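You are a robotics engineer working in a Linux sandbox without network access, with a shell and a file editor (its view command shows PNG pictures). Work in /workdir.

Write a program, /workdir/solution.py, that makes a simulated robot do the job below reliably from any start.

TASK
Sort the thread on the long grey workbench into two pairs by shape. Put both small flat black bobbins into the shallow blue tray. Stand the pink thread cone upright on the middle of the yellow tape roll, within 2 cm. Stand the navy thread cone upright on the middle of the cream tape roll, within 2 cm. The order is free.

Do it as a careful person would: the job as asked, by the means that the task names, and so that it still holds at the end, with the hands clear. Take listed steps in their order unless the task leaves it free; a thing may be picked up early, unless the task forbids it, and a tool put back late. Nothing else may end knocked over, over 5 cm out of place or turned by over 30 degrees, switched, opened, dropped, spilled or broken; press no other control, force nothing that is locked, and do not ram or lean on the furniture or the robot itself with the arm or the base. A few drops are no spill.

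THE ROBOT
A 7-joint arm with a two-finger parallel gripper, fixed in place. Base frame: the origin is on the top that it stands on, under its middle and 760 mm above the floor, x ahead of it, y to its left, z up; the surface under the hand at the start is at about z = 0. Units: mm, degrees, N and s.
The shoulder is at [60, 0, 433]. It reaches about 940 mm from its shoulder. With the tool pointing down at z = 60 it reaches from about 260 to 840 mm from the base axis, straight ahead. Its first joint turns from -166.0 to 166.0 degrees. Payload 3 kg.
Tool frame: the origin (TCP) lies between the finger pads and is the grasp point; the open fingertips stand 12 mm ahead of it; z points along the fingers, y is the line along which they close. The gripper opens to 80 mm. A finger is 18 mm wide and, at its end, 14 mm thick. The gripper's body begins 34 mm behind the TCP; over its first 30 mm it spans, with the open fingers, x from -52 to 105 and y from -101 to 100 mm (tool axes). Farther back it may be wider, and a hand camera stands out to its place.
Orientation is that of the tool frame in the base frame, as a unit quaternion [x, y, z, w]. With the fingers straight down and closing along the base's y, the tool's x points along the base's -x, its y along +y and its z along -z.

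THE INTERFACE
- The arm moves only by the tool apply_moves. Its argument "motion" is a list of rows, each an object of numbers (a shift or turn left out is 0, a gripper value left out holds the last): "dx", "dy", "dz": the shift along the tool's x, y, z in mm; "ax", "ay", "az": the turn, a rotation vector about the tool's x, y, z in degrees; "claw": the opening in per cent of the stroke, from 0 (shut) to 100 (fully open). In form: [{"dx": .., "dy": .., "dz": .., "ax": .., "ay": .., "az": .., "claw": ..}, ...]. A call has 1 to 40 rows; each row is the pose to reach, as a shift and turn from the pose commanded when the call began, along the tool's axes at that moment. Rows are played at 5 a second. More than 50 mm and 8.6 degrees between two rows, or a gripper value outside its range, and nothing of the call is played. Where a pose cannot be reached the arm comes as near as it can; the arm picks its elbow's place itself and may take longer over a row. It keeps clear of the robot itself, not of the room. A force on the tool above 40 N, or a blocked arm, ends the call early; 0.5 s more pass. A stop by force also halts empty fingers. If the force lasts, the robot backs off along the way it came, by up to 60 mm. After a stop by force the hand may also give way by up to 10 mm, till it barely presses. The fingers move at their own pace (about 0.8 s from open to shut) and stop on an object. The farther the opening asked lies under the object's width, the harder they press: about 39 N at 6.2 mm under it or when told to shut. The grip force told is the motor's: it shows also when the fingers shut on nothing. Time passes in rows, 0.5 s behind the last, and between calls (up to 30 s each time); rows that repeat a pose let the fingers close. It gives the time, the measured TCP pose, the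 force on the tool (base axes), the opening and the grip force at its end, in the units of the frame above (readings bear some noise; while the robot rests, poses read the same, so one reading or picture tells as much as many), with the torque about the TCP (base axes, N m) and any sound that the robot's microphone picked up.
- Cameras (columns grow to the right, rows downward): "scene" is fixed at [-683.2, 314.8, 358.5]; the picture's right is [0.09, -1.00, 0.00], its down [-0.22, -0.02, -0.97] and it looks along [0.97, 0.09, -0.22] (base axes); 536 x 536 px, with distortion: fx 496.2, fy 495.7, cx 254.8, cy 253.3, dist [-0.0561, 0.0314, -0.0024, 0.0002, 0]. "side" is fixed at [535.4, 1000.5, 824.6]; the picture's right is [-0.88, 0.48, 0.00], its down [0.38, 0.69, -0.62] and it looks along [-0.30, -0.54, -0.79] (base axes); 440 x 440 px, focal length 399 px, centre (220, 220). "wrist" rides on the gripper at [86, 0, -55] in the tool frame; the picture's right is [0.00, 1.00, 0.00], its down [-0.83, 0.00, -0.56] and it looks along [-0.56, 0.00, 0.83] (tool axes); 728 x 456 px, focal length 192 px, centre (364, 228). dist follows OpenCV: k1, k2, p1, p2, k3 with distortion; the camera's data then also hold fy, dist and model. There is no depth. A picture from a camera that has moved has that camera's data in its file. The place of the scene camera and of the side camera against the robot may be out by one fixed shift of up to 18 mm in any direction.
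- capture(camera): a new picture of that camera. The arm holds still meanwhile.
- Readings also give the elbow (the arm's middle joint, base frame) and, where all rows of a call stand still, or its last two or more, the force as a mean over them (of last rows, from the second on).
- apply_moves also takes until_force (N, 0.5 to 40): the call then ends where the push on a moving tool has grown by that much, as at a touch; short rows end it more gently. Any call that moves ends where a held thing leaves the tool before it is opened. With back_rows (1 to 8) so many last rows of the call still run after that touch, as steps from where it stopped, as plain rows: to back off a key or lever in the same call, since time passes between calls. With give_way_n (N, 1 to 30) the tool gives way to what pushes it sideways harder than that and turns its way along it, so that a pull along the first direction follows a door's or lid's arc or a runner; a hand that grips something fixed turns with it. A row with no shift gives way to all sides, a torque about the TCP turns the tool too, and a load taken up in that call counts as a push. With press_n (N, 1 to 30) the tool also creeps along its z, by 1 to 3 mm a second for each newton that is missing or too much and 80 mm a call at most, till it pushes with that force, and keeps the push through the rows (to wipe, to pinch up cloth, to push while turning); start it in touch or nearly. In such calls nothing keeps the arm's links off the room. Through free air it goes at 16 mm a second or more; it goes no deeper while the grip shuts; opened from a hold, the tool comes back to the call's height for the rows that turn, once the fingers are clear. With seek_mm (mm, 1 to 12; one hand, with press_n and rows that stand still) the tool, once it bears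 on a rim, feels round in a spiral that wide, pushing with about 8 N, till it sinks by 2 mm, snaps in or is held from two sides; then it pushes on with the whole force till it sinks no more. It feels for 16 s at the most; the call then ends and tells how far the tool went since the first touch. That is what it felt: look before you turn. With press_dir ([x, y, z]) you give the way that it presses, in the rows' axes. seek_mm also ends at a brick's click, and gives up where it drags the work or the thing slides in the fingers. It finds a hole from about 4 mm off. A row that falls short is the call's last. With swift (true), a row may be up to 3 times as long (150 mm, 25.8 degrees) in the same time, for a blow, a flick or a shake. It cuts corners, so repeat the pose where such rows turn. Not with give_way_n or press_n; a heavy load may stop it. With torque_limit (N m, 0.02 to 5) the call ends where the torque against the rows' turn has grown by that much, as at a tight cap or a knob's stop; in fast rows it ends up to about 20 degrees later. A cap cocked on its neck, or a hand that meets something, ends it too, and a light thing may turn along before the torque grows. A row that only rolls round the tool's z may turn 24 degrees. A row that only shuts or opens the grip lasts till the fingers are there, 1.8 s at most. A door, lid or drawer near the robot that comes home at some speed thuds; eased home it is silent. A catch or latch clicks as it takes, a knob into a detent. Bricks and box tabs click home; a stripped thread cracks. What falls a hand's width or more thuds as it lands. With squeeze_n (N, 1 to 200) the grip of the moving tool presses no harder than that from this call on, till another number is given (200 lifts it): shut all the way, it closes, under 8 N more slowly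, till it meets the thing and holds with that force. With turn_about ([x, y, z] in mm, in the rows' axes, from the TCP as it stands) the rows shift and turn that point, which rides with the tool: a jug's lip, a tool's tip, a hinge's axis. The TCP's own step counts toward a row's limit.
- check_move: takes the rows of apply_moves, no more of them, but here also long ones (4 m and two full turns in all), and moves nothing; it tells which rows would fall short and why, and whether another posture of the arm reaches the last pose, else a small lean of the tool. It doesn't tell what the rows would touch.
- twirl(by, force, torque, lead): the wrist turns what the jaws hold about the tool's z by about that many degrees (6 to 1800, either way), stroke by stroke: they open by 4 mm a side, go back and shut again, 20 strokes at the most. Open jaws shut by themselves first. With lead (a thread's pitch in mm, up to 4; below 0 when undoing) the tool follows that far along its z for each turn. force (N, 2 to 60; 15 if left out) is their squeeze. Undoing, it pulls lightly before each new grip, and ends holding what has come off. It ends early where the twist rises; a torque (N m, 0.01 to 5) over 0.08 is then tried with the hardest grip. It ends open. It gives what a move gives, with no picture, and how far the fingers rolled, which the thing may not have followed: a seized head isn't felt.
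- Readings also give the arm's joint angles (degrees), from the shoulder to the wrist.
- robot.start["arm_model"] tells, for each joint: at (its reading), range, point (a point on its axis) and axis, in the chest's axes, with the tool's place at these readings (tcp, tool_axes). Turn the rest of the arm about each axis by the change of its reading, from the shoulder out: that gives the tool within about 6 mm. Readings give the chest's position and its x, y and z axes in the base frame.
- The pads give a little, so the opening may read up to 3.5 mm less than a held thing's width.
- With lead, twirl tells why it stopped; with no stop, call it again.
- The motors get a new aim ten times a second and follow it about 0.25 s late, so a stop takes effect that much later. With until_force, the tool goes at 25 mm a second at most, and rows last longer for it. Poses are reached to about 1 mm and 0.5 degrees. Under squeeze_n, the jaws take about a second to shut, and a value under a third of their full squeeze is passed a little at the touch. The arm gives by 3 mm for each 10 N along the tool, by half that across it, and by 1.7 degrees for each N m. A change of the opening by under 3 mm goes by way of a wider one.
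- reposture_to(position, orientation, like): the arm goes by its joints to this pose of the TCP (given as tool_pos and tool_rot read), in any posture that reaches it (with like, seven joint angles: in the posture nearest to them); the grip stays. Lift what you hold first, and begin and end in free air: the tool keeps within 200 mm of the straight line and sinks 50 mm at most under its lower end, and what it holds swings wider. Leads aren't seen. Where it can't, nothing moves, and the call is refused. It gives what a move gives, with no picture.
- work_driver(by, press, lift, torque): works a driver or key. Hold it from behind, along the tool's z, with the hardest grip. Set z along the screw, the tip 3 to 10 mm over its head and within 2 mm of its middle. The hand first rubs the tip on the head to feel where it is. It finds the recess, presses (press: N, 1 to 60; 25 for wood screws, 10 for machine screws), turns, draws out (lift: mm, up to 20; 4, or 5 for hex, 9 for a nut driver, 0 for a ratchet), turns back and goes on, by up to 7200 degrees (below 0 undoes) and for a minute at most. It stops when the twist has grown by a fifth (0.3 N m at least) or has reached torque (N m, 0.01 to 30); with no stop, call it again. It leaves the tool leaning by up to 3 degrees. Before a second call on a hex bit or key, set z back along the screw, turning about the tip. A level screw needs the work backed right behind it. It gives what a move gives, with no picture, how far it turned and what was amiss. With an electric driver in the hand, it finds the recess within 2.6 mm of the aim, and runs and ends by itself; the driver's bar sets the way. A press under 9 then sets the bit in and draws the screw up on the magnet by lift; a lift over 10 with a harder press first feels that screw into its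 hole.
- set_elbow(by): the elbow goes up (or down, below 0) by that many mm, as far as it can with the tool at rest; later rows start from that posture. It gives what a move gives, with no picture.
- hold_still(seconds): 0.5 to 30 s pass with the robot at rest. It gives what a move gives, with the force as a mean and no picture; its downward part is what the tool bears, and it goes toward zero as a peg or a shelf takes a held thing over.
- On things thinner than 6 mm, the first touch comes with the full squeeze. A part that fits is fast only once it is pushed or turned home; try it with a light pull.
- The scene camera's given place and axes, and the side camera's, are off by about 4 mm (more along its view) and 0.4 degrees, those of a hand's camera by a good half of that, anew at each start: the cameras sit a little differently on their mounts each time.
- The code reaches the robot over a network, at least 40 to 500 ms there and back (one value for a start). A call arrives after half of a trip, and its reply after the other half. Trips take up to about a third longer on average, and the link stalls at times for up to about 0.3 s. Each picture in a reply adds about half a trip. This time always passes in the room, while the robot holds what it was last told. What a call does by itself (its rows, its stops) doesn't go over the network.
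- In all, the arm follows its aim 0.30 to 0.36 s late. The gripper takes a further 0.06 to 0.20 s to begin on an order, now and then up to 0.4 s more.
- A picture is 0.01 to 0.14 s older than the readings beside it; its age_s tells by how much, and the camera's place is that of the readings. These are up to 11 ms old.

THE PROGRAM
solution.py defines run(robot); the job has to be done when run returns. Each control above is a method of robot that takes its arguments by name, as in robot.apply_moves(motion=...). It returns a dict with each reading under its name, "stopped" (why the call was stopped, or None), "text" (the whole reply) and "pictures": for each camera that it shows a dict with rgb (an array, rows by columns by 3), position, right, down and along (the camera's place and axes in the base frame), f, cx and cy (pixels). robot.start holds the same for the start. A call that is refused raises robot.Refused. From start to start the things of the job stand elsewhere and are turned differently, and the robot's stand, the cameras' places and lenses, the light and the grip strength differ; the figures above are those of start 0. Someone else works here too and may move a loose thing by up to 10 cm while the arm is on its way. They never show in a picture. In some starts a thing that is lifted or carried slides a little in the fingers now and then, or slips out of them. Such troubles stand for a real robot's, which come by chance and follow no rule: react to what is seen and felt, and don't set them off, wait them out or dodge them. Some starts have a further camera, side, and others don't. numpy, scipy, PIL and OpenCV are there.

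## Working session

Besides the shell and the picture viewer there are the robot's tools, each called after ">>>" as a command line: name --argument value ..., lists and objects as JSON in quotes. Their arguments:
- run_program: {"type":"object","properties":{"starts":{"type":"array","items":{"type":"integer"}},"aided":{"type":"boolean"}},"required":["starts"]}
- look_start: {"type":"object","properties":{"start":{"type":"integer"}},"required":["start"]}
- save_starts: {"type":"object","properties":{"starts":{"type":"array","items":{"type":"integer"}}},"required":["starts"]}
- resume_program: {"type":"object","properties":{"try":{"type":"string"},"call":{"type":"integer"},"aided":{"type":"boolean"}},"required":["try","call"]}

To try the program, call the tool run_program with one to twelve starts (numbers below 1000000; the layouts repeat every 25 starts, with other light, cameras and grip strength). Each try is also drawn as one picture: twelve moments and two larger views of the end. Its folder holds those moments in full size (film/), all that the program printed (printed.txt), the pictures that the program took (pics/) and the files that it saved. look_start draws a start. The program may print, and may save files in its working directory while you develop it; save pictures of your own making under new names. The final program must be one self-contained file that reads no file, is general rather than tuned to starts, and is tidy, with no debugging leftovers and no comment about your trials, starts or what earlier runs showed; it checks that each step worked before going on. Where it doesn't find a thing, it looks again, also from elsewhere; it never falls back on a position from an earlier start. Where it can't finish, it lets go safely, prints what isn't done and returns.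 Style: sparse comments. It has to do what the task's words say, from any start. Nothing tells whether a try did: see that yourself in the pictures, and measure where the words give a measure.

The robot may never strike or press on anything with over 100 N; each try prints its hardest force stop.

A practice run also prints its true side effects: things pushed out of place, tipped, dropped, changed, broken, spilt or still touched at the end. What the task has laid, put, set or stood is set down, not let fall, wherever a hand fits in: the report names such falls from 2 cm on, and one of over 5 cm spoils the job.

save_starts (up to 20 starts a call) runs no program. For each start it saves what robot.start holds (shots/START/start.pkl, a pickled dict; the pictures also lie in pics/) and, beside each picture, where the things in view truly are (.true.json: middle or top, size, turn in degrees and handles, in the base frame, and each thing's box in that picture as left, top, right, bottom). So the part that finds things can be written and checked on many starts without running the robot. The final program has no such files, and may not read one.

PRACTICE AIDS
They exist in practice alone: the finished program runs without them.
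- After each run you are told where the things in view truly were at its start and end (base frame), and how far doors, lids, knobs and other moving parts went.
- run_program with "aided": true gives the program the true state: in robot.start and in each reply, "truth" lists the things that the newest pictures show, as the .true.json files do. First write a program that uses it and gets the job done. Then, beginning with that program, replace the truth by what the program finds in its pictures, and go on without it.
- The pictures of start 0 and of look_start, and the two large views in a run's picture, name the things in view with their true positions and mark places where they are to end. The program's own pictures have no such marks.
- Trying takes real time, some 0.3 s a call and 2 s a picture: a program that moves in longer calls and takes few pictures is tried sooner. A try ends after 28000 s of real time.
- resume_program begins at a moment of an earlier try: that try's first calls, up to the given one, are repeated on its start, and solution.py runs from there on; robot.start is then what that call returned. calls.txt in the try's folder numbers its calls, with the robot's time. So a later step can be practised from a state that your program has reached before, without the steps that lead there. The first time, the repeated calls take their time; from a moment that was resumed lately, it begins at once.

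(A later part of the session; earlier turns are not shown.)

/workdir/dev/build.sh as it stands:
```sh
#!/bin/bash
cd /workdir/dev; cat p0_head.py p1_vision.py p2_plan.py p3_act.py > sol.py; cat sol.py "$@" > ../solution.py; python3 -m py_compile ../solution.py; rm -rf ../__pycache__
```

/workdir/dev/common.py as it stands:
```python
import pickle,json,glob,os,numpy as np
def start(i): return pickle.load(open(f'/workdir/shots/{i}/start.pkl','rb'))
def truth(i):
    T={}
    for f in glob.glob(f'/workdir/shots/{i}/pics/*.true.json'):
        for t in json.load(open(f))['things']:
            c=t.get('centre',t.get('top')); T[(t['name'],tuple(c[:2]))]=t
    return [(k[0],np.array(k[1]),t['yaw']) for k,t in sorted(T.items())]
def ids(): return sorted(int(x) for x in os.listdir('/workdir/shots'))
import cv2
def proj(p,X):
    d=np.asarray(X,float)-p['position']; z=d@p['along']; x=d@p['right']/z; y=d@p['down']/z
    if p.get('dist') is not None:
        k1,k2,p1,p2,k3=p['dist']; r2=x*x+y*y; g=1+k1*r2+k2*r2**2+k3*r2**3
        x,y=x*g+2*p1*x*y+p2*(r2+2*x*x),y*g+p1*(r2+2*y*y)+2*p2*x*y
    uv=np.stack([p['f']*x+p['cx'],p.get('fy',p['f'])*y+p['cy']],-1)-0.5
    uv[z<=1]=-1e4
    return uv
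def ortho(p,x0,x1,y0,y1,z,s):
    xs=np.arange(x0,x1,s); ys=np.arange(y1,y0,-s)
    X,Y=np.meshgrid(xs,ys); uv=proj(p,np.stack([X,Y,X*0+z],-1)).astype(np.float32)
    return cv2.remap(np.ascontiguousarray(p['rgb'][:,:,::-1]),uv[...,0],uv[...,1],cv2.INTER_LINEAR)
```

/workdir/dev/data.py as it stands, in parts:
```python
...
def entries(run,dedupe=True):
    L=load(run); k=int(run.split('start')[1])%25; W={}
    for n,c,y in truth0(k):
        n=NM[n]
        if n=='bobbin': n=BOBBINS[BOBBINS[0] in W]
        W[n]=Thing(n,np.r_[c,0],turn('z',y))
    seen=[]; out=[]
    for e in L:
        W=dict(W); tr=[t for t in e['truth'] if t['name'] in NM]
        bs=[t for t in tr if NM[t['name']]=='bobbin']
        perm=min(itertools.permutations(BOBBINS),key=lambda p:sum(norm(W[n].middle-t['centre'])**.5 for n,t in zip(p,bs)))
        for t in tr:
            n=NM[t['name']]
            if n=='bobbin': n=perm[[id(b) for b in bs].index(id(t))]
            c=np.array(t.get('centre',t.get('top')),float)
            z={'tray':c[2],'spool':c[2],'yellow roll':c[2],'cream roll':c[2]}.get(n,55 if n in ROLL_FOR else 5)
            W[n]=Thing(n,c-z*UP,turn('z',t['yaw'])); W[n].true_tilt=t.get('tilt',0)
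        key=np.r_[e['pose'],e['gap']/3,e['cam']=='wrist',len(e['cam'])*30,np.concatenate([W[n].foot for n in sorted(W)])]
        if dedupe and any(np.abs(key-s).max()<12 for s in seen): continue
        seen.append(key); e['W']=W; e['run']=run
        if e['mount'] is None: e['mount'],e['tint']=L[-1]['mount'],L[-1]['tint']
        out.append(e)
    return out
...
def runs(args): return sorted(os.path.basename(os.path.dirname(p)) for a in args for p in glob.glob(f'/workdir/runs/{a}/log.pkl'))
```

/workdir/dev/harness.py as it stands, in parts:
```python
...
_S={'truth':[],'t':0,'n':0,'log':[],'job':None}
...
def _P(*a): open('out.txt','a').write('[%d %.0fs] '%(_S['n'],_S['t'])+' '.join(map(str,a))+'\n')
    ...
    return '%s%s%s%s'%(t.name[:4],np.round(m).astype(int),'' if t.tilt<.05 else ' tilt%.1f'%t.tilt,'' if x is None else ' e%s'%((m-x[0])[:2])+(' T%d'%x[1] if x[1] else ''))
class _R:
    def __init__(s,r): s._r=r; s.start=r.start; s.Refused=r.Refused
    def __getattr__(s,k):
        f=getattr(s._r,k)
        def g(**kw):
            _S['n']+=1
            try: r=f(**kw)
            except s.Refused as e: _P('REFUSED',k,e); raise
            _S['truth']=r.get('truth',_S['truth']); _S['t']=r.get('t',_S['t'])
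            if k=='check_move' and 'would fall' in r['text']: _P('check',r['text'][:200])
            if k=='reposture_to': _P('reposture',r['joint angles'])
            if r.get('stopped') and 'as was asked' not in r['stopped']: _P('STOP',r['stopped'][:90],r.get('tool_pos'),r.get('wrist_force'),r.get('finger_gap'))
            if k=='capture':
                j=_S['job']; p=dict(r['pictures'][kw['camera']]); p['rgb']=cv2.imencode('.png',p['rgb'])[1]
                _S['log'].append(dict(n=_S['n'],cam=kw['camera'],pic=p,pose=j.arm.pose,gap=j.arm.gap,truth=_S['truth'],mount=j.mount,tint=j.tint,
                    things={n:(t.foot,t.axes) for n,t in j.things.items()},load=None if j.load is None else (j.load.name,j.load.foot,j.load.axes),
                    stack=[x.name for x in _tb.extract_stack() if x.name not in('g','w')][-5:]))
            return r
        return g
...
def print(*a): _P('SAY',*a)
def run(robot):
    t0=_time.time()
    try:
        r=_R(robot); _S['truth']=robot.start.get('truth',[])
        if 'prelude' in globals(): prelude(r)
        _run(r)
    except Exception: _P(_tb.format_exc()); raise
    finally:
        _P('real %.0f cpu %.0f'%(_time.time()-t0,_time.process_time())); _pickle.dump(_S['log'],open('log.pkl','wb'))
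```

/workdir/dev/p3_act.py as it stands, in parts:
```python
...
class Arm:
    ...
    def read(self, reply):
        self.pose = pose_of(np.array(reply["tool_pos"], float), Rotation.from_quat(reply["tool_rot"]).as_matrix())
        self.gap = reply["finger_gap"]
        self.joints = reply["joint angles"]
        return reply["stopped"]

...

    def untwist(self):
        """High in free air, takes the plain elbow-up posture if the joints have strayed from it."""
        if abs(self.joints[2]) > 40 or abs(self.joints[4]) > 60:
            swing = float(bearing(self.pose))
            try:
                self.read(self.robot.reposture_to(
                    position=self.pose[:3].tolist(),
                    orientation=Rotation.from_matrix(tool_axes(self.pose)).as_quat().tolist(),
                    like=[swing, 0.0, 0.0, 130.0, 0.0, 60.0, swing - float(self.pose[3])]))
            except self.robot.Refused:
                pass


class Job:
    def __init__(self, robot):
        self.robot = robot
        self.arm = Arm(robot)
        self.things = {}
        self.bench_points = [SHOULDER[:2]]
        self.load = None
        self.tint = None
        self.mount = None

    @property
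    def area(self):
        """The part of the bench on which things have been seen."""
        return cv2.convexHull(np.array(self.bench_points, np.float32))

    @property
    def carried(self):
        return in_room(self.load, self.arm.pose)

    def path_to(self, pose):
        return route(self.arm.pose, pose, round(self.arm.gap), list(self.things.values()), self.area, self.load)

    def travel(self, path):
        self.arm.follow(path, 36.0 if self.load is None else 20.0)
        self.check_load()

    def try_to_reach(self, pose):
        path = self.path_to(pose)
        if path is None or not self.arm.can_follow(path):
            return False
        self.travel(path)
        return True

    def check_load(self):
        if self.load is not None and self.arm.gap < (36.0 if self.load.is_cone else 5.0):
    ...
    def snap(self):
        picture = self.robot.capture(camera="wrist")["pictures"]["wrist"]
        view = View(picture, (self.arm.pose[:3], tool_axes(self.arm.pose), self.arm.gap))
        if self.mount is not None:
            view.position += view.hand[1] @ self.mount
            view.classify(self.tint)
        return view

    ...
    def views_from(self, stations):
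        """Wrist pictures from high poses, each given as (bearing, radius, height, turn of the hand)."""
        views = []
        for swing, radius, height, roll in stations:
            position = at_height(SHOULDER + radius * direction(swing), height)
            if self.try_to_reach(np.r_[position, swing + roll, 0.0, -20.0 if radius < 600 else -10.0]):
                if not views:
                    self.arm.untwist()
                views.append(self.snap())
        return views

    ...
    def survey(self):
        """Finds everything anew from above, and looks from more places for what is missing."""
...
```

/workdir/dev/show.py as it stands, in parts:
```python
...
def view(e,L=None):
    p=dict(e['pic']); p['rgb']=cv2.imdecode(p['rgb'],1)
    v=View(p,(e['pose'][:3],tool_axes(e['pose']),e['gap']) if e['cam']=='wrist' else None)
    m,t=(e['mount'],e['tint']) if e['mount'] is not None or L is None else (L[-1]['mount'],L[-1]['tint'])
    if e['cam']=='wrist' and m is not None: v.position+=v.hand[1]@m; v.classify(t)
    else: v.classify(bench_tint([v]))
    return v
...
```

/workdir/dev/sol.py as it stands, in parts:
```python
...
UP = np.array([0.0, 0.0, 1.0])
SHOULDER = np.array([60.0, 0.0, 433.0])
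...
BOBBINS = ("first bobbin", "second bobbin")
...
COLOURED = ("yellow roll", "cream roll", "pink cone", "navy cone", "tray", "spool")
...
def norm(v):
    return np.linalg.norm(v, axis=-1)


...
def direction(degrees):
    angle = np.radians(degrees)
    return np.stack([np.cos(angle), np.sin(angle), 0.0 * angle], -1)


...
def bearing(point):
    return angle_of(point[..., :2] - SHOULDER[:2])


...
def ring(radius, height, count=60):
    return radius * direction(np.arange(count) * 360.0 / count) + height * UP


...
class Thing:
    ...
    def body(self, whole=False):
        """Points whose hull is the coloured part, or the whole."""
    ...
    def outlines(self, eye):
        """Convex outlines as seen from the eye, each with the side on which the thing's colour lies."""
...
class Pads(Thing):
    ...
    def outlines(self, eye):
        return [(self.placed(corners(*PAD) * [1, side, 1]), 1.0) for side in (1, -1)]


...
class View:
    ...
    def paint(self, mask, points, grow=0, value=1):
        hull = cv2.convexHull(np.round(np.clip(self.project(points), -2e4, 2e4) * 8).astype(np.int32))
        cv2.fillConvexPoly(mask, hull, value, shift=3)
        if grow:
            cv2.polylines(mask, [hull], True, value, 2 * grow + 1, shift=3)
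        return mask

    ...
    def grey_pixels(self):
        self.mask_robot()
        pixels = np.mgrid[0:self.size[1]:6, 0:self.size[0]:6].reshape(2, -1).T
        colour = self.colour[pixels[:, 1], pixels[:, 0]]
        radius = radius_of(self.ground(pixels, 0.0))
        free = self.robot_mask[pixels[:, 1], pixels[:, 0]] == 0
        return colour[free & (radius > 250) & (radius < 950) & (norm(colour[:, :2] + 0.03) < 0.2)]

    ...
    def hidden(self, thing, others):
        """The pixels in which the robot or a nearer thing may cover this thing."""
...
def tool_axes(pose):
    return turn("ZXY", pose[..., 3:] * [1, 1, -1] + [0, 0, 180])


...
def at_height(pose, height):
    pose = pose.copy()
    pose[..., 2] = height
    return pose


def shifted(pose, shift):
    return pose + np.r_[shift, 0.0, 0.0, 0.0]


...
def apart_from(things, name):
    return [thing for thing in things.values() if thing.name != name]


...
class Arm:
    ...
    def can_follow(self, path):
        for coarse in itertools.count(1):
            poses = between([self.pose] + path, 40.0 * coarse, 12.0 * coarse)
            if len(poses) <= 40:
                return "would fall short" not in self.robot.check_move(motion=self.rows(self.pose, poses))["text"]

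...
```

View /workdir/pics/z.png

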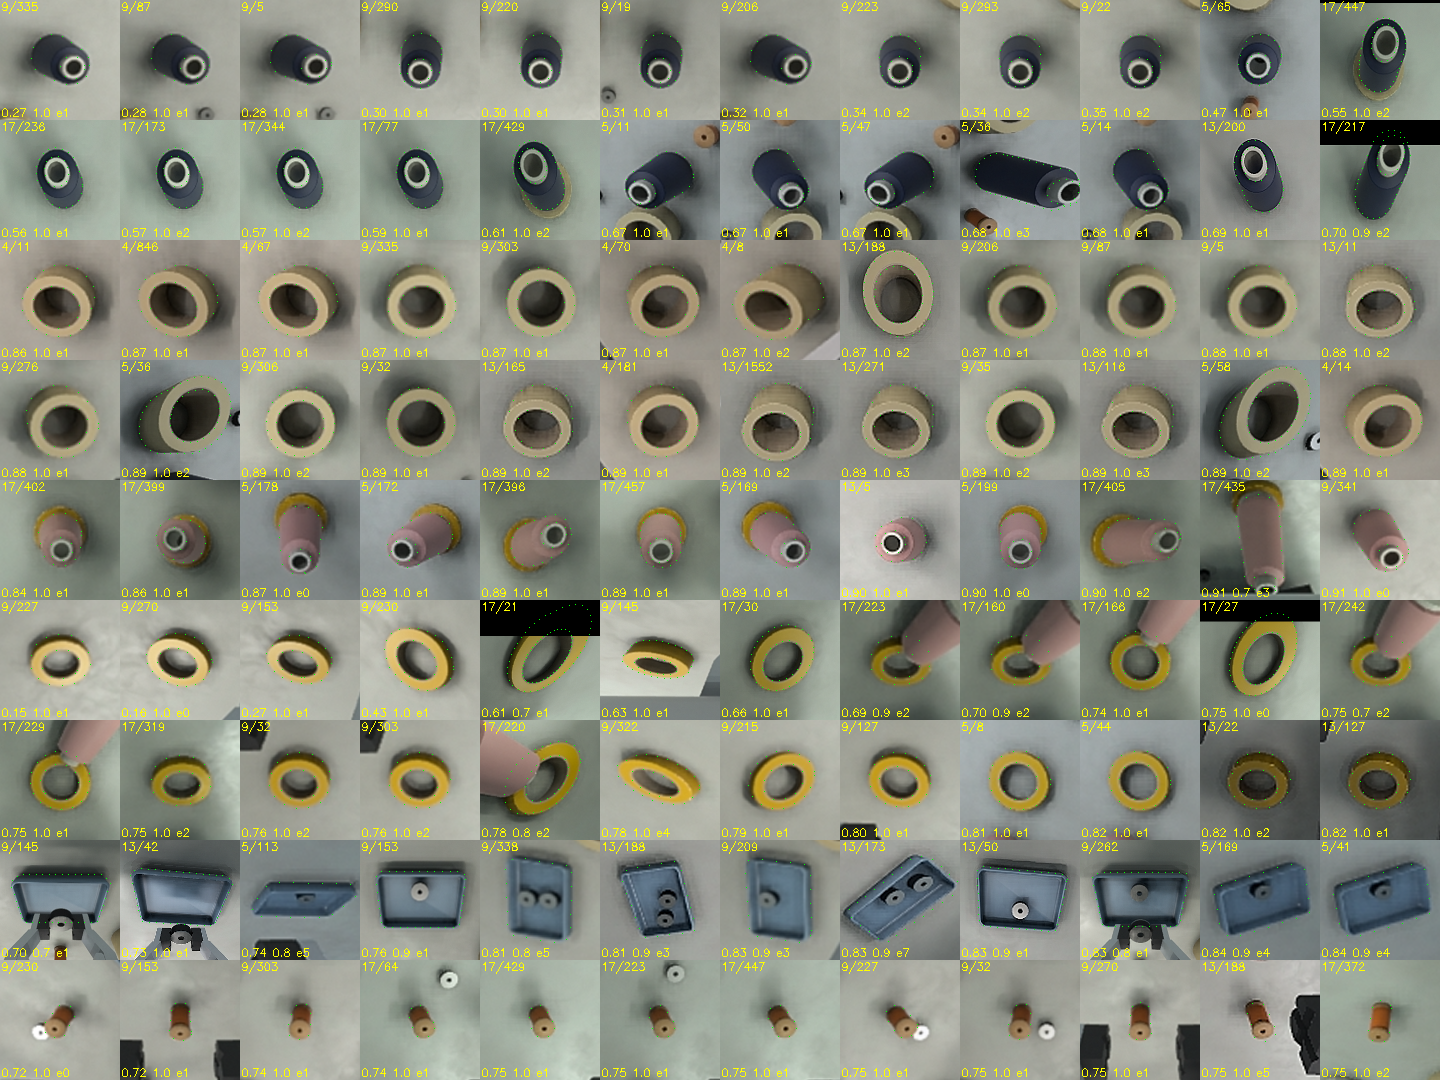

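```bash
cd /workdir/dev && python3 - <<'E'
s=open('harness.py').read()
s=s.replace("""            _S['n']+=1
""","""            _S['n']+=1
            if _S['n']>_S.get('max',420): raise _Out()
""").replace("class _R:","class _Out(BaseException): pass\nclass _R:").replace("    except Exception: _P(_tb","    except _Out: _P('SAY BUDGET')\n    except Exception: _P(_tb")
open('harness.py','w').write(s)
s=open('p3_act.py').read()
old=s[s.index("    def untwist(self):"):s.index("class Job:")]
s=s.replace(old,'''    @property
    def twisted(self):
        return abs(self.joints[2]) > 40 or abs(self.joints[4]) > 60

    def swing_to(self, pose):
        """High in free air, goes to a pose by the joints and takes the plain elbow-up posture there."""
        swing = float(bearing(pose))
        try:
            stopped = self.read(self.robot.reposture_to(
                position=pose[:3].tolist(), orientation=Rotation.from_matrix(tool_axes(pose)).as_quat().tolist(),
                like=[swing, 0.0, 0.0, 130.0, 0.0, 60.0, swing - float(pose[3])]))
        except self.robot.Refused:
            return False
        return not stopped


''')
s=s.replace("""            if self.try_to_reach(np.r_[position, swing + roll, 0.0, -20.0 if radius < 600 else -10.0]):
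                if not views:
                    self.arm.untwist()
                views.append(self.snap())
""","""            pose = np.r_[position, swing + roll, 0.0, -20.0 if radius < 600 else -10.0]
            reached = self.try_to_reach(pose)
            if not views and min(height, self.arm.pose[2]) > 250 and (self.arm.twisted or not reached):
                reached |= self.arm.swing_to(pose)
            if reached:
                views.append(self.snap())
""")
open('p3_act.py','w').write(s)
E
cat > only_survey.py <<'E'

def _run(r):
    Job.missing=lambda s:[]
    Job(r).survey()
E
./build.sh harness.py only_survey.py
```

```text
(no output)
```

>>> run_program --starts '[0,1,2,3,6,7,8,10,11,12,14,15]' --aided true

```text
start 0: the program crashed; ended at 2 s after 6 calls; force stops 0; side effects: none; picture: runs/011_start0/film.png
truly, at the start (base frame, mm): full bobbin middle [21.0, 339.0, 5.0], turned 129.0 degrees; bobbin tray top [383.0, 654.0, 2.0], turned 125.0 degrees; full bobbin middle [300.0, 628.0, 5.0], turned 0.0 degrees; pink thread cone middle [244.0, 503.0, 55.0], turned -88.0 degrees; yellow tape roll middle [183.0, 362.0, 7.0], turned 4.0 degrees; navy thread cone middle [541.0, 696.0, 55.0], turned -110.0 degrees; masking tape roll middle [349.0, 824.0, 23.0], turned 45.0 degrees
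truly, at the end (base frame, mm): full bobbin middle [21.0, 339.0, 5.0], turned 129.0 degrees; bobbin tray top [383.0, 654.0, 2.0], turned 125.0 degrees; full bobbin middle [300.0, 628.0, 5.0], turned 0.0 degrees; pink thread cone middle [244.0, 503.0, 55.0], turned -88.0 degrees; yellow tape roll middle [183.0, 362.0, 7.0], turned 4.0 degrees; navy thread cone middle [541.0, 696.0, 55.0], turned -110.0 degrees; masking tape roll middle [349.0, 824.0, 23.0], turned 45.0 degrees
Traceback (most recent call last):
  File "solution.py", line 1363, in run
    _run(r)
    ~~~~^^^
  File "solution.py", line 1371, in _run
    Job(r).survey()
    ~~~~~~~~~~~~~^^
  File "solution.py", line 1338, in w
    r=f(s,*a,**k); after(s,r,*a); return r
  File "solution.py", line 1005, in survey
    self.find_all(views)
    ~~~~~~~~~~~~~^^^^^^^
  File "solution.py", line 981, in find_all
    raise Trouble("no place to look from can be reached")
<run_path>.Trouble: no place to look from can be reached

start 1: the program ran to its end; ended at 18 s after 14 calls; force stops 0; side effects: none; picture: runs/011_start1/film.png
truly, at the start (base frame, mm): full bobbin middle [379.0, 110.0, 5.0], turned -82.0 degrees; bobbin tray top [414.0, 551.0, 2.0], turned 43.0 degrees; full bobbin middle [571.0, 361.0, 5.0], turned 99.0 degrees; pink thread cone middle [588.0, 250.0, 55.0], turned -89.0 degrees; yellow tape roll middle [281.0, 397.0, 7.0], turned 47.0 degrees; navy thread cone middle [632.0, 609.0, 55.0], turned 3.0 degrees; masking tape roll middle [667.0, 428.0, 23.0], turned -99.0 degrees; thread spool middle [464.0, 322.0, 22.0], turned 45.0 degrees; bobbin tray middle [414.0, 551.0, 8.0], turned 43.0 degrees
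truly, at the end (base frame, mm): full bobbin middle [379.0, 110.0, 5.0], turned -82.0 degrees; bobbin tray top [414.0, 551.0, 2.0], turned 43.0 degrees; full bobbin middle [571.0, 361.0, 5.0], turned 99.0 degrees; pink thread cone middle [588.0, 250.0, 55.0], turned -89.0 degrees; yellow tape roll middle [281.0, 397.0, 7.0], turned 47.0 degrees; navy thread cone middle [632.0, 609.0, 55.0], turned 3.0 degrees; masking tape roll middle [667.0, 428.0, 23.0], turned -99.0 degrees; thread spool middle [464.0, 322.0, 22.0], turned 45.0 degrees; bobbin tray middle [414.0, 551.0, 8.0], turned 43.0 degrees

start 2: the program ran to its end; ended at 16 s after 14 calls; force stops 0; side effects: none; picture: runs/011_start2/film.png
truly, at the start (base frame, mm): full bobbin middle [325.0, 35.0, 5.0], turned 39.0 degrees; bobbin tray top [432.0, 422.0, 2.0], turned 31.0 degrees; full bobbin middle [556.0, 446.0, 5.0], turned 75.0 degrees; pink thread cone middle [526.0, 223.0, 55.0], turned 173.0 degrees; yellow tape roll middle [307.0, 187.0, 7.0], turned 6.0 degrees; navy thread cone middle [649.0, 369.0, 55.0], turned -100.0 degrees; masking tape roll middle [610.0, 688.0, 23.0], turned 121.0 degrees; thread spool middle [520.0, 379.0, 22.0], turned 45.0 degrees
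truly, at the end (base frame, mm): full bobbin middle [325.0, 35.0, 5.0], turned 39.0 degrees; bobbin tray top [432.0, 422.0, 2.0], turned 31.0 degrees; full bobbin middle [556.0, 446.0, 5.0], turned 75.0 degrees; pink thread cone middle [526.0, 223.0, 55.0], turned 173.0 degrees; yellow tape roll middle [307.0, 187.0, 7.0], turned 6.0 degrees; navy thread cone middle [649.0, 369.0, 55.0], turned -100.0 degrees; masking tape roll middle [610.0, 688.0, 23.0], turned 121.0 degrees; thread spool middle [520.0, 379.0, 22.0], turned 45.0 degrees; bobbin tray middle [432.0, 422.0, 8.0], turned 31.0 degrees

start 3: the program ran to its end; ended at 19 s after 14 calls; force stops 0; side effects: none; picture: runs/011_start3/film.png
truly, at the start (base frame, mm): full bobbin middle [321.0, -11.0, 5.0], turned 9.0 degrees; bobbin tray top [507.0, 236.0, 2.0], turned -3.0 degrees; full bobbin middle [483.0, 171.0, 5.0], turned 96.0 degrees; pink thread cone middle [621.0, 58.0, 55.0], turned 107.0 degrees; yellow tape roll middle [111.0, 299.0, 7.0], turned -48.0 degrees; navy thread cone middle [929.0, 6.0, 55.0], turned -124.0 degrees; masking tape roll middle [665.0, 274.0, 23.0], turned -166.0 degrees; thread spool middle [524.0, 100.0, 22.0], turned 0.0 degrees; bobbin tray middle [507.0, 236.0, 8.0], turned -3.0 degrees
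truly, at the end (base frame, mm): full bobbin middle [321.0, -11.0, 5.0], turned 9.0 degrees; bobbin tray top [507.0, 236.0, 2.0], turned -3.0 degrees; full bobbin middle [483.0, 171.0, 5.0], turned 96.0 degrees; pink thread cone middle [621.0, 58.0, 55.0], turned 107.0 degrees; yellow tape roll middle [111.0, 299.0, 7.0], turned -48.0 degrees; navy thread cone middle [929.0, 6.0, 55.0], turned -124.0 degrees; masking tape roll middle [665.0, 274.0, 23.0], turned -166.0 degrees; thread spool middle [524.0, 100.0, 22.0], turned 0.0 degrees; bobbin tray middle [507.0, 236.0, 8.0], turned -3.0 degrees

start 6: the program ran to its end; ended at 15 s after 14 calls; force stops 0; side effects: none; picture: runs/011_start6/film.png
truly, at the start (base frame, mm): full bobbin middle [131.0, 724.0, 5.0], turned 64.0 degrees; bobbin tray top [397.0, 500.0, 2.0], turned -90.0 degrees; full bobbin middle [268.0, 216.0, 5.0], turned 1.0 degrees; pink thread cone middle [300.0, 797.0, 55.0], turned -142.0 degrees; yellow tape roll middle [281.0, 638.0, 7.0], turned 153.0 degrees; navy thread cone middle [146.0, 308.0, 55.0], turned -161.0 degrees; masking tape roll middle [407.0, 320.0, 23.0], turned -90.0 degrees; bobbin tray middle [397.0, 500.0, 8.0], turned -90.0 degrees; thread spool middle [247.0, 500.0, 22.0], turned -90.0 degrees
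truly, at the end (base frame, mm): full bobbin middle [131.0, 724.0, 5.0], turned 64.0 degrees; bobbin tray top [397.0, 500.0, 2.0], turned -90.0 degrees; full bobbin middle [268.0, 216.0, 5.0], turned 1.0 degrees; pink thread cone middle [300.0, 797.0, 55.0], turned -142.0 degrees; yellow tape roll middle [281.0, 638.0, 7.0], turned 153.0 degrees; navy thread cone middle [146.0, 308.0, 55.0], turned -161.0 degrees; masking tape roll middle [407.0, 320.0, 23.0], turned -90.0 degrees; thread spool middle [247.0, 500.0, 22.0], turned -90.0 degrees; bobbin tray middle [397.0, 500.0, 8.0], turned -90.0 degrees

start 7: the program ran to its end; ended at 16 s after 14 calls; force stops 0; side effects: none; picture: runs/011_start7/film.png
truly, at the start (base frame, mm): full bobbin middle [251.0, 400.0, 5.0], turned 57.0 degrees; bobbin tray top [469.0, 190.0, 2.0], turned 144.0 degrees; full bobbin middle [681.0, 412.0, 5.0], turned 157.0 degrees; pink thread cone middle [339.0, 103.0, 55.0], turned -130.0 degrees; yellow tape roll middle [344.0, 351.0, 7.0], turned 131.0 degrees; navy thread cone middle [592.0, 282.0, 55.0], turned 89.0 degrees; masking tape roll middle [552.0, 655.0, 23.0], turned -30.0 degrees; bobbin tray middle [469.0, 190.0, 8.0], turned 144.0 degrees
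truly, at the end (base frame, mm): full bobbin middle [251.0, 400.0, 5.0], turned 57.0 degrees; bobbin tray top [469.0, 190.0, 2.0], turned 144.0 degrees; full bobbin middle [681.0, 412.0, 5.0], turned 157.0 degrees; pink thread cone middle [339.0, 103.0, 55.0], turned -130.0 degrees; yellow tape roll middle [344.0, 351.0, 7.0], turned 131.0 degrees; navy thread cone middle [592.0, 282.0, 55.0], turned 89.0 degrees; masking tape roll middle [552.0, 655.0, 23.0], turned -30.0 degrees; thread spool middle [420.0, 279.0, 22.0], turned 45.0 degrees; bobbin tray middle [469.0, 190.0, 8.0], turned 144.0 degrees

start 8: the program ran to its end; ended at 15 s after 14 calls; force stops 0; side effects: none; picture: runs/011_start8/film.png
truly, at the start (base frame, mm): full bobbin middle [580.0, 20.0, 5.0], turned 116.0 degrees; bobbin tray top [399.0, -54.0, 2.0], turned -139.0 degrees; full bobbin middle [280.0, 206.0, 5.0], turned -82.0 degrees; pink thread cone middle [785.0, 138.0, 55.0], turned 40.0 degrees; yellow tape roll middle [826.0, -85.0, 7.0], turned -6.0 degrees; navy thread cone middle [249.0, 296.0, 55.0], turned 91.0 degrees; masking tape roll middle [494.0, 82.0, 23.0], turned -63.0 degrees; bobbin tray middle [399.0, -54.0, 8.0], turned -139.0 degrees
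truly, at the end (base frame, mm): full bobbin middle [580.0, 20.0, 5.0], turned 116.0 degrees; bobbin tray top [399.0, -54.0, 2.0], turned -139.0 degrees; full bobbin middle [280.0, 206.0, 5.0], turned -82.0 degrees; pink thread cone middle [785.0, 138.0, 55.0], turned 40.0 degrees; yellow tape roll middle [826.0, -85.0, 7.0], turned -6.0 degrees; navy thread cone middle [249.0, 296.0, 55.0], turned 91.0 degrees; masking tape roll middle [494.0, 82.0, 23.0], turned -63.0 degrees; bobbin tray middle [399.0, -54.0, 8.0], turned -139.0 degrees; thread spool middle [500.0, 274.0, 22.0], turned 180.0 degrees

start 10: the program ran to its end; ended at 18 s after 14 calls; force stops 0; side effects: none; picture: runs/011_start10/film.png
truly, at the start (base frame, mm): full bobbin middle [460.0, 588.0, 5.0], turned 69.0 degrees; bobbin tray top [461.0, 184.0, 2.0], turned 84.0 degrees; full bobbin middle [338.0, 426.0, 5.0], turned -146.0 degrees; pink thread cone middle [675.0, 594.0, 55.0], turned -21.0 degrees; yellow tape roll middle [735.0, 486.0, 7.0], turned 137.0 degrees; navy thread cone middle [274.0, 117.0, 55.0], turned -101.0 degrees; masking tape roll middle [366.0, 9.0, 23.0], turned -27.0 degrees
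truly, at the end (base frame, mm): full bobbin middle [460.0, 588.0, 5.0], turned 69.0 degrees; bobbin tray top [461.0, 184.0, 2.0], turned 84.0 degrees; full bobbin middle [338.0, 426.0, 5.0], turned -146.0 degrees; pink thread cone middle [675.0, 594.0, 55.0], turned -21.0 degrees; yellow tape roll middle [735.0, 486.0, 7.0], turned 137.0 degrees; navy thread cone middle [274.0, 117.0, 55.0], turned -101.0 degrees; masking tape roll middle [366.0, 9.0, 23.0], turned -27.0 degrees; thread spool middle [492.0, 351.0, 22.0], turned -135.0 degrees; bobbin tray middle [461.0, 184.0, 8.0], turned 84.0 degrees

start 11: the program ran to its end; ended at 16 s after 14 calls; force stops 0; side effects: none; picture: runs/011_start11/film.png
truly, at the start (base frame, mm): full bobbin middle [554.0, -145.0, 5.0], turned 79.0 degrees; bobbin tray top [500.0, -408.0, 2.0], turned 180.0 degrees; full bobbin middle [445.0, -222.0, 5.0], turned -148.0 degrees; pink thread cone middle [767.0, -181.0, 55.0], turned -12.0 degrees; yellow tape roll middle [812.0, -286.0, 7.0], turned 79.0 degrees; navy thread cone middle [421.0, -123.0, 55.0], turned -173.0 degrees; masking tape roll middle [143.0, -300.0, 23.0], turned -114.0 degrees
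truly, at the end (base frame, mm): full bobbin middle [554.0, -145.0, 5.0], turned 79.0 degrees; bobbin tray top [500.0, -408.0, 2.0], turned 180.0 degrees; full bobbin middle [445.0, -222.0, 5.0], turned -148.0 degrees; pink thread cone middle [767.0, -181.0, 55.0], turned -12.0 degrees; yellow tape roll middle [812.0, -286.0, 7.0], turned 79.0 degrees; navy thread cone middle [421.0, -123.0, 55.0], turned -173.0 degrees; masking tape roll middle [143.0, -300.0, 23.0], turned -114.0 degrees; bobbin tray middle [500.0, -408.0, 8.0], turned 180.0 degrees; thread spool middle [500.0, -258.0, 22.0], turned 180.0 degrees

start 12: the program ran to its end; ended at 18 s after 14 calls; force stops 0; side effects: none; picture: runs/011_start12/film.png
truly, at the start (base frame, mm): full bobbin middle [239.0, 294.0, 5.0], turned 138.0 degrees; bobbin tray top [476.0, 269.0, 2.0], turned 35.0 degrees; full bobbin middle [439.0, 9.0, 5.0], turned 19.0 degrees; pink thread cone middle [325.0, 266.0, 55.0], turned 40.0 degrees; yellow tape roll middle [262.0, 124.0, 7.0], turned -104.0 degrees; navy thread cone middle [906.0, 59.0, 55.0], turned 13.0 degrees; masking tape roll middle [747.0, 263.0, 23.0], turned 161.0 degrees; thread spool middle [501.0, 100.0, 22.0], turned 0.0 degrees; bobbin tray middle [476.0, 269.0, 8.0], turned 35.0 degrees
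truly, at the end (base frame, mm): full bobbin middle [239.0, 294.0, 5.0], turned 138.0 degrees; bobbin tray top [476.0, 269.0, 2.0], turned 35.0 degrees; full bobbin middle [439.0, 9.0, 5.0], turned 19.0 degrees; pink thread cone middle [325.0, 266.0, 55.0], turned 40.0 degrees; yellow tape roll middle [262.0, 124.0, 7.0], turned -104.0 degrees; navy thread cone middle [906.0, 59.0, 55.0], turned 13.0 degrees; masking tape roll middle [747.0, 263.0, 23.0], turned 161.0 degrees; thread spool middle [501.0, 100.0, 22.0], turned 0.0 degrees; bobbin tray middle [476.0, 269.0, 8.0], turned 35.0 degrees

start 14: the program ran to its end; ended at 16 s after 14 calls; force stops 0; side effects: none; picture: runs/011_start14/film.png
truly, at the start (base frame, mm): full bobbin middle [349.0, 175.0, 5.0], turned 74.0 degrees; bobbin tray top [404.0, 272.0, 2.0], turned -114.0 degrees; full bobbin middle [719.0, 119.0, 5.0], turned 118.0 degrees; pink thread cone middle [333.0, 91.0, 55.0], turned 100.0 degrees; yellow tape roll middle [170.0, 289.0, 7.0], turned -73.0 degrees; navy thread cone middle [745.0, 222.0, 55.0], turned -70.0 degrees; masking tape roll middle [680.0, 429.0, 23.0], turned 0.0 degrees; thread spool middle [500.0, 269.0, 22.0], turned 0.0 degrees; bobbin tray middle [404.0, 272.0, 8.0], turned -114.0 degrees
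truly, at the end (base frame, mm): full bobbin middle [349.0, 175.0, 5.0], turned 74.0 degrees; bobbin tray top [404.0, 272.0, 2.0], turned -114.0 degrees; full bobbin middle [719.0, 119.0, 5.0], turned 118.0 degrees; pink thread cone middle [333.0, 91.0, 55.0], turned 100.0 degrees; yellow tape roll middle [170.0, 289.0, 7.0], turned -73.0 degrees; navy thread cone middle [745.0, 222.0, 55.0], turned -70.0 degrees; masking tape roll middle [680.0, 429.0, 23.0], turned 0.0 degrees; thread spool middle [500.0, 269.0, 22.0], turned 0.0 degrees; bobbin tray middle [404.0, 272.0, 8.0], turned -114.0 degrees

start 15: the program ran to its end; ended at 18 s after 14 calls; force stops 0; side effects: none; picture: runs/011_start15/film.png
truly, at the start (base frame, mm): full bobbin middle [351.0, 133.0, 5.0], turned -29.0 degrees; bobbin tray top [550.0, 386.0, 2.0], turned 0.0 degrees; full bobbin middle [634.0, 62.0, 5.0], turned 154.0 degrees; pink thread cone middle [213.0, 220.0, 55.0], turned 58.0 degrees; yellow tape roll middle [370.0, 396.0, 7.0], turned 0.0 degrees; navy thread cone middle [893.0, 208.0, 55.0], turned 59.0 degrees; masking tape roll middle [768.0, 206.0, 23.0], turned -163.0 degrees; thread spool middle [550.0, 236.0, 22.0], turned 0.0 degrees; bobbin tray middle [550.0, 386.0, 8.0], turned 0.0 degrees
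truly, at the end (base frame, mm): full bobbin middle [351.0, 133.0, 5.0], turned -29.0 degrees; bobbin tray top [550.0, 386.0, 2.0], turned 0.0 degrees; full bobbin middle [634.0, 62.0, 5.0], turned 154.0 degrees; pink thread cone middle [213.0, 220.0, 55.0], turned 58.0 degrees; yellow tape roll middle [370.0, 396.0, 7.0], turned 0.0 degrees; navy thread cone middle [893.0, 208.0, 55.0], turned 59.0 degrees; masking tape roll middle [768.0, 206.0, 23.0], turned -163.0 degrees; thread spool middle [550.0, 236.0, 22.0], turned 0.0 degrees; bobbin tray middle [550.0, 386.0, 8.0], turned 0.0 degrees
```

```bash
cd /workdir/runs; for d in 011_*; do echo $d $(grep -v real $d/out.txt | sed -E 's/\[ *-?[0-9]+ +-?[0-9]+ +[0-9]+\]//g' | cut -c1-200); done
```

```text
011_start0 [3 0s] check would fall short: row 3, 4, 5, 6, 7, 8, 9, 10, 11, 12, 13 (row 3: the arm would meet the robot's body; short by 11.0 mm and 1.0 degrees; another posture of the arm reaches the last pose) [4 0s] REFUSED reposture_to it found no way there; nothing moved [5 0s] check would fall short: row 3, 4, 5, 6, 7, 8, 9, 10 (row 3: the arm would meet the robot's body; short by 7.0 mm and 3.0 degrees; another posture of the arm reaches the last pose) [6 0s] REFUSED reposture_to it found no way there; nothing moved [6 0s] Traceback (most recent call last): File "solution.py", line 1363, in run _run(r) ~~~~^^^ File "solution.py", line 1371, in _run Job(r).survey() ~~~~~~~~~~~~~^^ File "solution.py", line 1338, in w r=f(s,*a,**k); after(s,r,*a); return r File "solution.py", line 1005, in survey self.find_all(views) ~~~~~~~~~~~~~^^^^^^^ File "solution.py", line 981, in find_all raise Trouble("no place to look from can be reached") <run_path>.Trouble: no place to look from can be reached
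011_start1 [8 8s] mount [-0.1 0. -4.4] tint [ 1.8 -8.3] [14 18s] survey yell e[ 0.8 -0.7] | crea e[0.3 0.2] | pink e[1.2 1.5] | navy tilt94.8 e[21.2 24.2] | tray e[-1.4 -0.2] | spoo e[0.6 1.3] | firs e[1.2 1. ] | seco e[1.2 1.6] missing [] open 4
011_start10 [8 8s] mount [ 1.8 1.7 -1.2] tint [-6.1 1.6] [14 18s] survey yell e[-0.1 2.2] | crea e[-0.6 3.1] | pink e[2. 2.9] | tray e[1.2 1.7] | spoo e[0.7 1.6] | firs e[1.2 1.5] missing [] open 4
011_start11 [8 7s] mount [ 0.8 0.8 -3.4] tint [ 1.2 -8.8] [14 16s] survey yell e[ 0.1 -0.5] | crea e[ 0.9 -1.5] | pink e[-0.5 -0.5] | tray e[ 0.1 -1.2] | spoo e[ 0.5 -1.5] | firs e[-0.5 -1.6] | seco e[-0.5 -1.9] missing [] open 4
011_start12 [8 8s] mount [ 1.1 0.1 -5.2] tint [-8.3 -4.6] [14 18s] survey yell e[0.1 0.9] | crea e[-0.2 1.1] | pink e[0.1 0.7] | navy e[-0.4 1.3] | tray e[0.7 2.5] | spoo e[0.2 1.4] | firs e[-0.4 2.1] | seco e[0.2 1.2] missing [] open 4
011_start14 [8 6s] mount [ 1.1 -1.8 -0.9] tint [-3.8 -1.8] [14 15s] survey yell e[-0.9 1.6] | crea e[-0.7 2. ] | pink e[-0.3 1.4] | navy e[-0. 2.1] | tray e[-1.3 2.5] | spoo e[-0.4 0.9] | firs e[0.3 3.2] | seco e[-0.7 1.8] missing [] open 4
011_start15 [8 8s] mount [ 2.7 -0. -2.7] tint [-2.5 -5.6] [14 18s] survey yell e[0.2 1.5] | crea e[0.2 0.3] | pink e[0. 0.9] | navy e[1.2 0.4] | tray e[2.1 1.8] | spoo e[0.8 0.5] | firs e[0.3 1.2] | seco e[-0.4 1.6] missing [] open 4
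011_start2 [8 7s] mount [0.1 1.7 0.8] tint [ 1.4 -8.6] [14 16s] survey yell e[1. 0.9] | crea e[2.3 0.9] | pink e[0.7 2. ] | tray e[1.7 2.4] | spoo e[1.1 0.8] | firs e[0.3 1.7] | seco e[0.8 1.8] missing [] open 4
011_start3 [8 8s] mount [-0.9 1.6 -1.5] tint [-1.4 -7.7] [14 19s] survey yell e[ 1.7 -0.4] | crea e[ 1.1 -0.7] | pink e[ 0.5 -0.5] | navy e[ 1. -1.7] | tray e[ 0.7 -0.2] | spoo e[ 1.2 -0.2] | firs e[1.3 0.6] | seco e[ 0.7 -0.3] missing [] open 4
011_start6 [8 6s] mount [2.5 1.1 0.3] tint [-0.7 -4.8] [14 14s] survey yell e[ 0.4 -0.2] | crea e[1.4 0. ] | pink e[-1.5 -3.3] | tray e[0.8 0.7] | spoo e[ 0.2 -0.4] | firs e[ 2. -0.1] | seco e[-0. -1.7] missing [] open 4
011_start7 [8 6s] mount [ 1.3 0.5 -3.1] tint [-0.6 -7. ] [14 16s] survey yell e[ 0. -0.5] | crea e[ 0.7 -0.1] | pink e[ 0.2 -0.9] | tray e[-0.2 1.2] | spoo e[ 0.6 -0.4] | firs e[ 0.2 -0.3] | seco e[0.7 0.9] missing [] open 4
011_start8 [8 6s] mount [-1.1 0.9 -1.1] tint [-1.1 -8.5] [14 15s] survey yell e[-1.6 0.9] | crea e[-0.5 0.8] | pink e[-1.4 0.2] | navy e[-0.3 1.5] | tray e[-0.8 -0.3] | spoo e[-0.1 0.1] | firs e[-0.5 -0.3] | seco e[-1. 0.9] missing [] open 4
```

```bash
cd /workdir/dev && cat > t_col.py <<'E'
from data import *
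C={n:[] for n in COLOURED+('bench',)}
for run in runs(['009*','011*']):
    E=[e for e in entries(run) if e['cam']=='wrist' and e['mount'] is not None and not e['load']]
    for e in E[::max(1,len(E)//12)]:
        v=view(e); g=v.grey_pixels(); b=g[norm(g[:,:2]-e['tint'])<.04]; lev=np.median(b[:,2] if len(b)>30 else v.colour[...,2]); col=v.colour-np.r_[e['tint'],lev]
        al=v.robot_mask.copy(); near=al*0
        for n,t in e['W'].items():
            if (t.middle-v.position)@v.axes[2]<60: continue
            v.paint(al,t.body(True),4); v.paint(near,t.foot*[1,1,0]+ring(45,0))
            if n in BOBBINS or getattr(t,'true_tilt',0)>3: continue
            m=v.paint(al*0,t.body())
            for h,_ in t.outlines(v.position)[1:]: v.paint(m,h,value=0)
            m=cv2.erode((m>v.hidden(t,apart_from(e['W'],n))).astype(np.uint8),np.ones((5,5))); c=col[m>0]; C[n].append(c[::max(1,len(c)//150)])
        c=col[near>al]; C['bench'].append(c[::max(1,len(c)//400)])
im=np.zeros((700,1400,3),np.float32); K={'yellow roll':(0,1,1),'cream roll':(0,1,0),'pink cone':(1,0,1),'navy cone':(1,.3,.3),'tray':(1,1,0),'spool':(0,.3,1),'bench':(1,1,1)}
for n,c in C.items():
    c=np.vstack(c); print(n,[np.percentile(c[:,k],[1,10,50,90,99]).round(2).tolist() for k in range(3)])
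    for x,y,o in ((c[:,0]*500+300,350-c[:,1]*400,0),(c[:,2]*200+600,350-c[:,1]*400,700)):
        h=np.histogram2d(y,x,bins=(np.arange(0,701,2),np.arange(0,701,2)))[0]; im[:,o:o+700]+=cv2.resize(np.log1p(h),(700,700),interpolation=0)[...,None]*K[n]*70
for k in range(-8,9):
    im[350-k*40]+=25+50*(k==0); im[:,max(0,300+k*50)]+=25+50*(k==0)
for k in range(7): im[:,1300-100*k]+=25+50*(k==0)
cv2.imwrite('/workdir/pics/z.png',np.clip(im,0,255).astype(np.uint8))
E
python3 t_col.py
```

```text
Traceback (most recent call last):
  File "/workdir/dev/t_col.py", line 4, in <module>
    E=[e for e in entries(run) if e['cam']=='wrist' and e['mount'] is not None and not e['load']]
                  ~~~~~~~^^^^^
  File "/workdir/dev/data.py", line 23, in entries
    if dedupe and any(np.abs(key-s).max()<12 for s in seen): continue
                  ~~~^^^^^^^^^^^^^^^^^^^^^^^^^^^^^^^^^^^^^^
  File "/workdir/dev/data.py", line 23, in <genexpr>
    if dedupe and any(np.abs(key-s).max()<12 for s in seen): continue
                             ~~~^~
ValueError: operands could not be broadcast together with shapes (33,) (30,) 
```

View /workdir/pics/z.png

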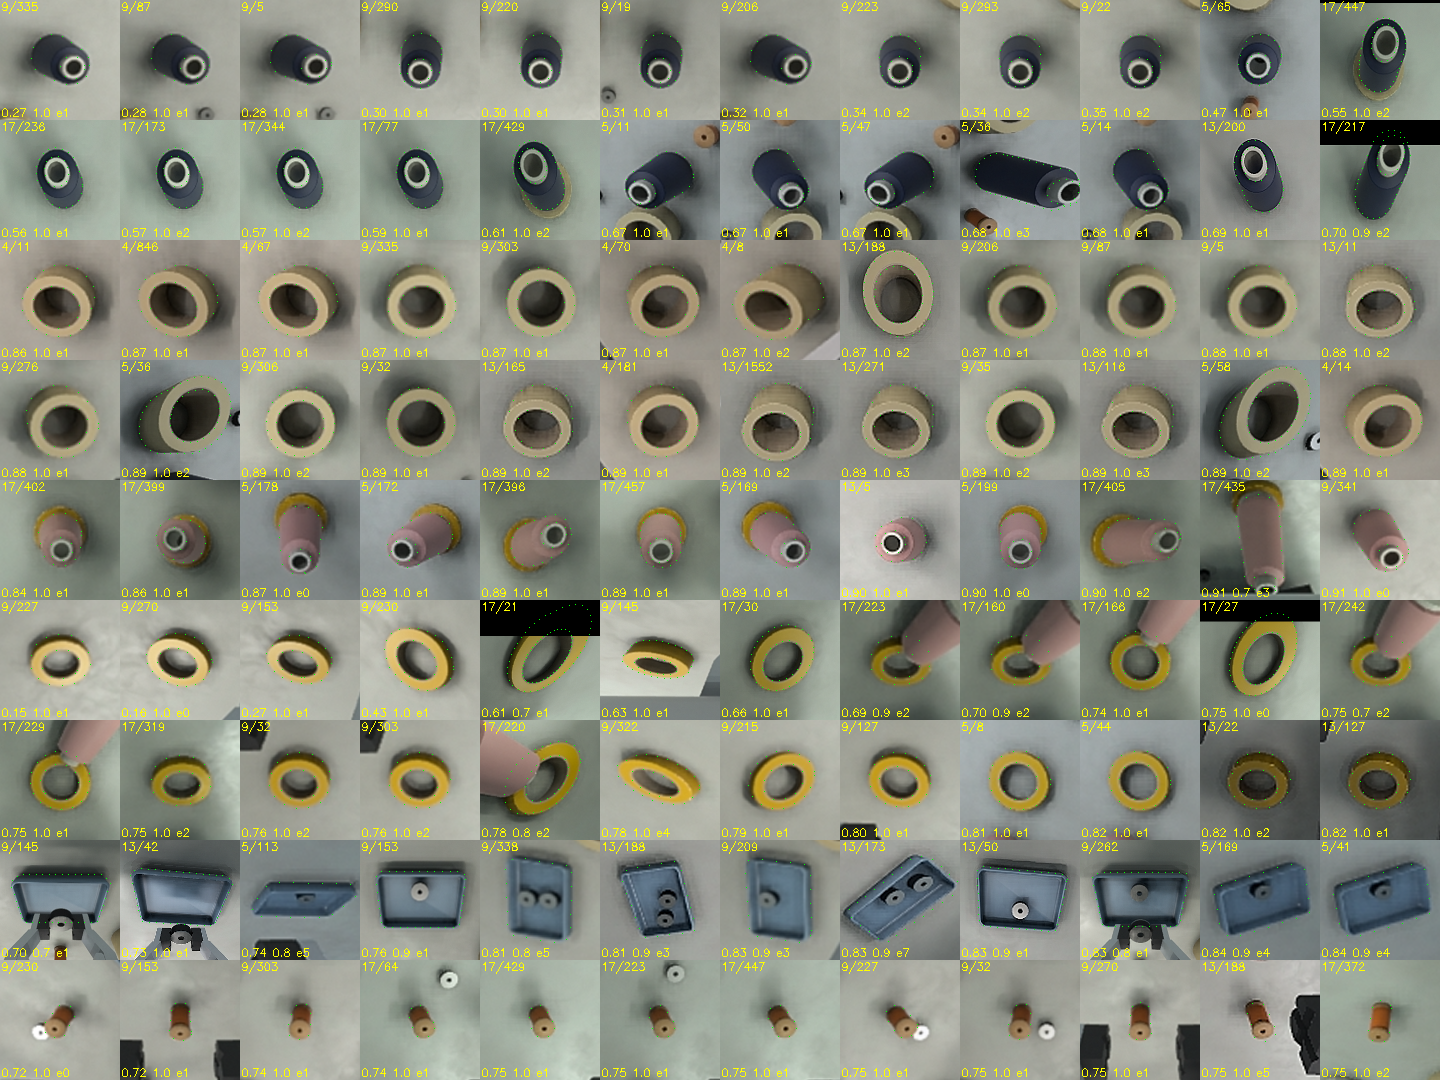

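View /workdir/start0/pics/000_side.png

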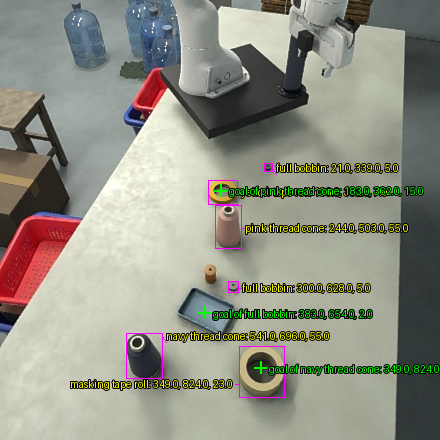

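```bash
cd /workdir/dev && sed -i "s/for n in sorted(W)\])\]/for n in sorted(W) if n!='spool'])]/" data.py && python3 t_col.py
```

```text
yellow roll [[0.15, 0.22, 0.24, 0.25, 0.27], [-2.18, -1.84, -1.43, -0.95, -0.35], [-0.9, -0.48, -0.07, 0.05, 0.16]]
cream roll [[0.06, 0.08, 0.09, 0.1, 0.11], [-0.25, -0.23, -0.21, -0.19, -0.16], [-0.68, -0.41, -0.07, 0.1, 0.17]]
pink cone [[0.19, 0.23, 0.26, 0.29, 0.3], [-0.02, -0.01, 0.0, 0.02, 0.03], [-0.77, -0.65, -0.41, -0.07, 0.06]]
navy cone [[-0.14, -0.12, -0.09, -0.04, -0.01], [0.09, 0.17, 0.29, 0.35, 0.37], [-1.56, -1.44, -1.24, -0.97, -0.67]]
tray [[-0.28, -0.21, -0.19, -0.16, -0.13], [0.13, 0.16, 0.18, 0.19, 0.22], [-1.27, -0.74, -0.37, -0.19, -0.1]]
spool [[0.19, 0.23, 0.26, 0.55, 0.64], [-0.75, -0.55, -0.31, -0.26, -0.2], [-1.33, -0.92, -0.3, -0.1, -0.02]]
bench [[-0.05, -0.01, 0.01, 0.02, 0.03], [-0.02, -0.01, -0.0, 0.01, 0.02], [-0.78, -0.24, 0.04, 0.18, 0.27]]
```

View /workdir/pics/z.png

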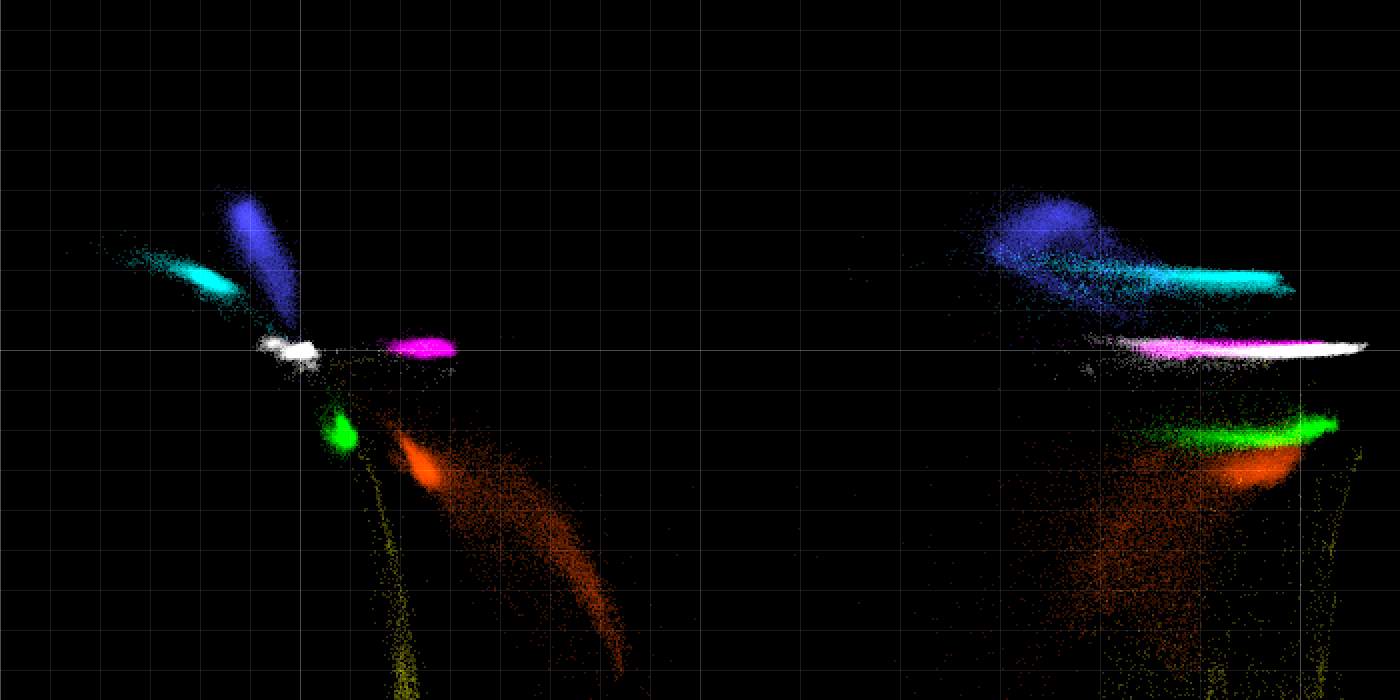

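```bash
cd /workdir/dev && cat > x.py <<'E'

def _run(r):
    j=Job(r); here=j.arm.pose
    pose=np.r_[at_height(SHOULDER+400*direction(55),360),45,0,-20]
    for L in (60,120,200):
        for side in (0,-30,-60,-90):
            via=shifted(here,L*direction(bearing(here)+side))
            print(L,side,j.arm.can_follow([via]),j.arm.can_follow([via,pose]))
    for dz in (80,160): via=shifted(here,dz*UP); print(dz,j.arm.can_follow([via]),j.arm.can_follow([via,pose]))
    for rad in (400,480,560):
      for tilt in (-20,0):
        for sw in (55,85):
          p=np.r_[at_height(SHOULDER+rad*direction(sw),360),sw,0,tilt]; print(rad,tilt,sw,j.arm.can_follow([p]),j.arm.can_follow([np.r_[p[:3],here[3:]]]),j.arm.can_follow([np.r_[p[:3],here[3:]],p]))
E
./build.sh harness.py x.py
```

```text
(no output)
```

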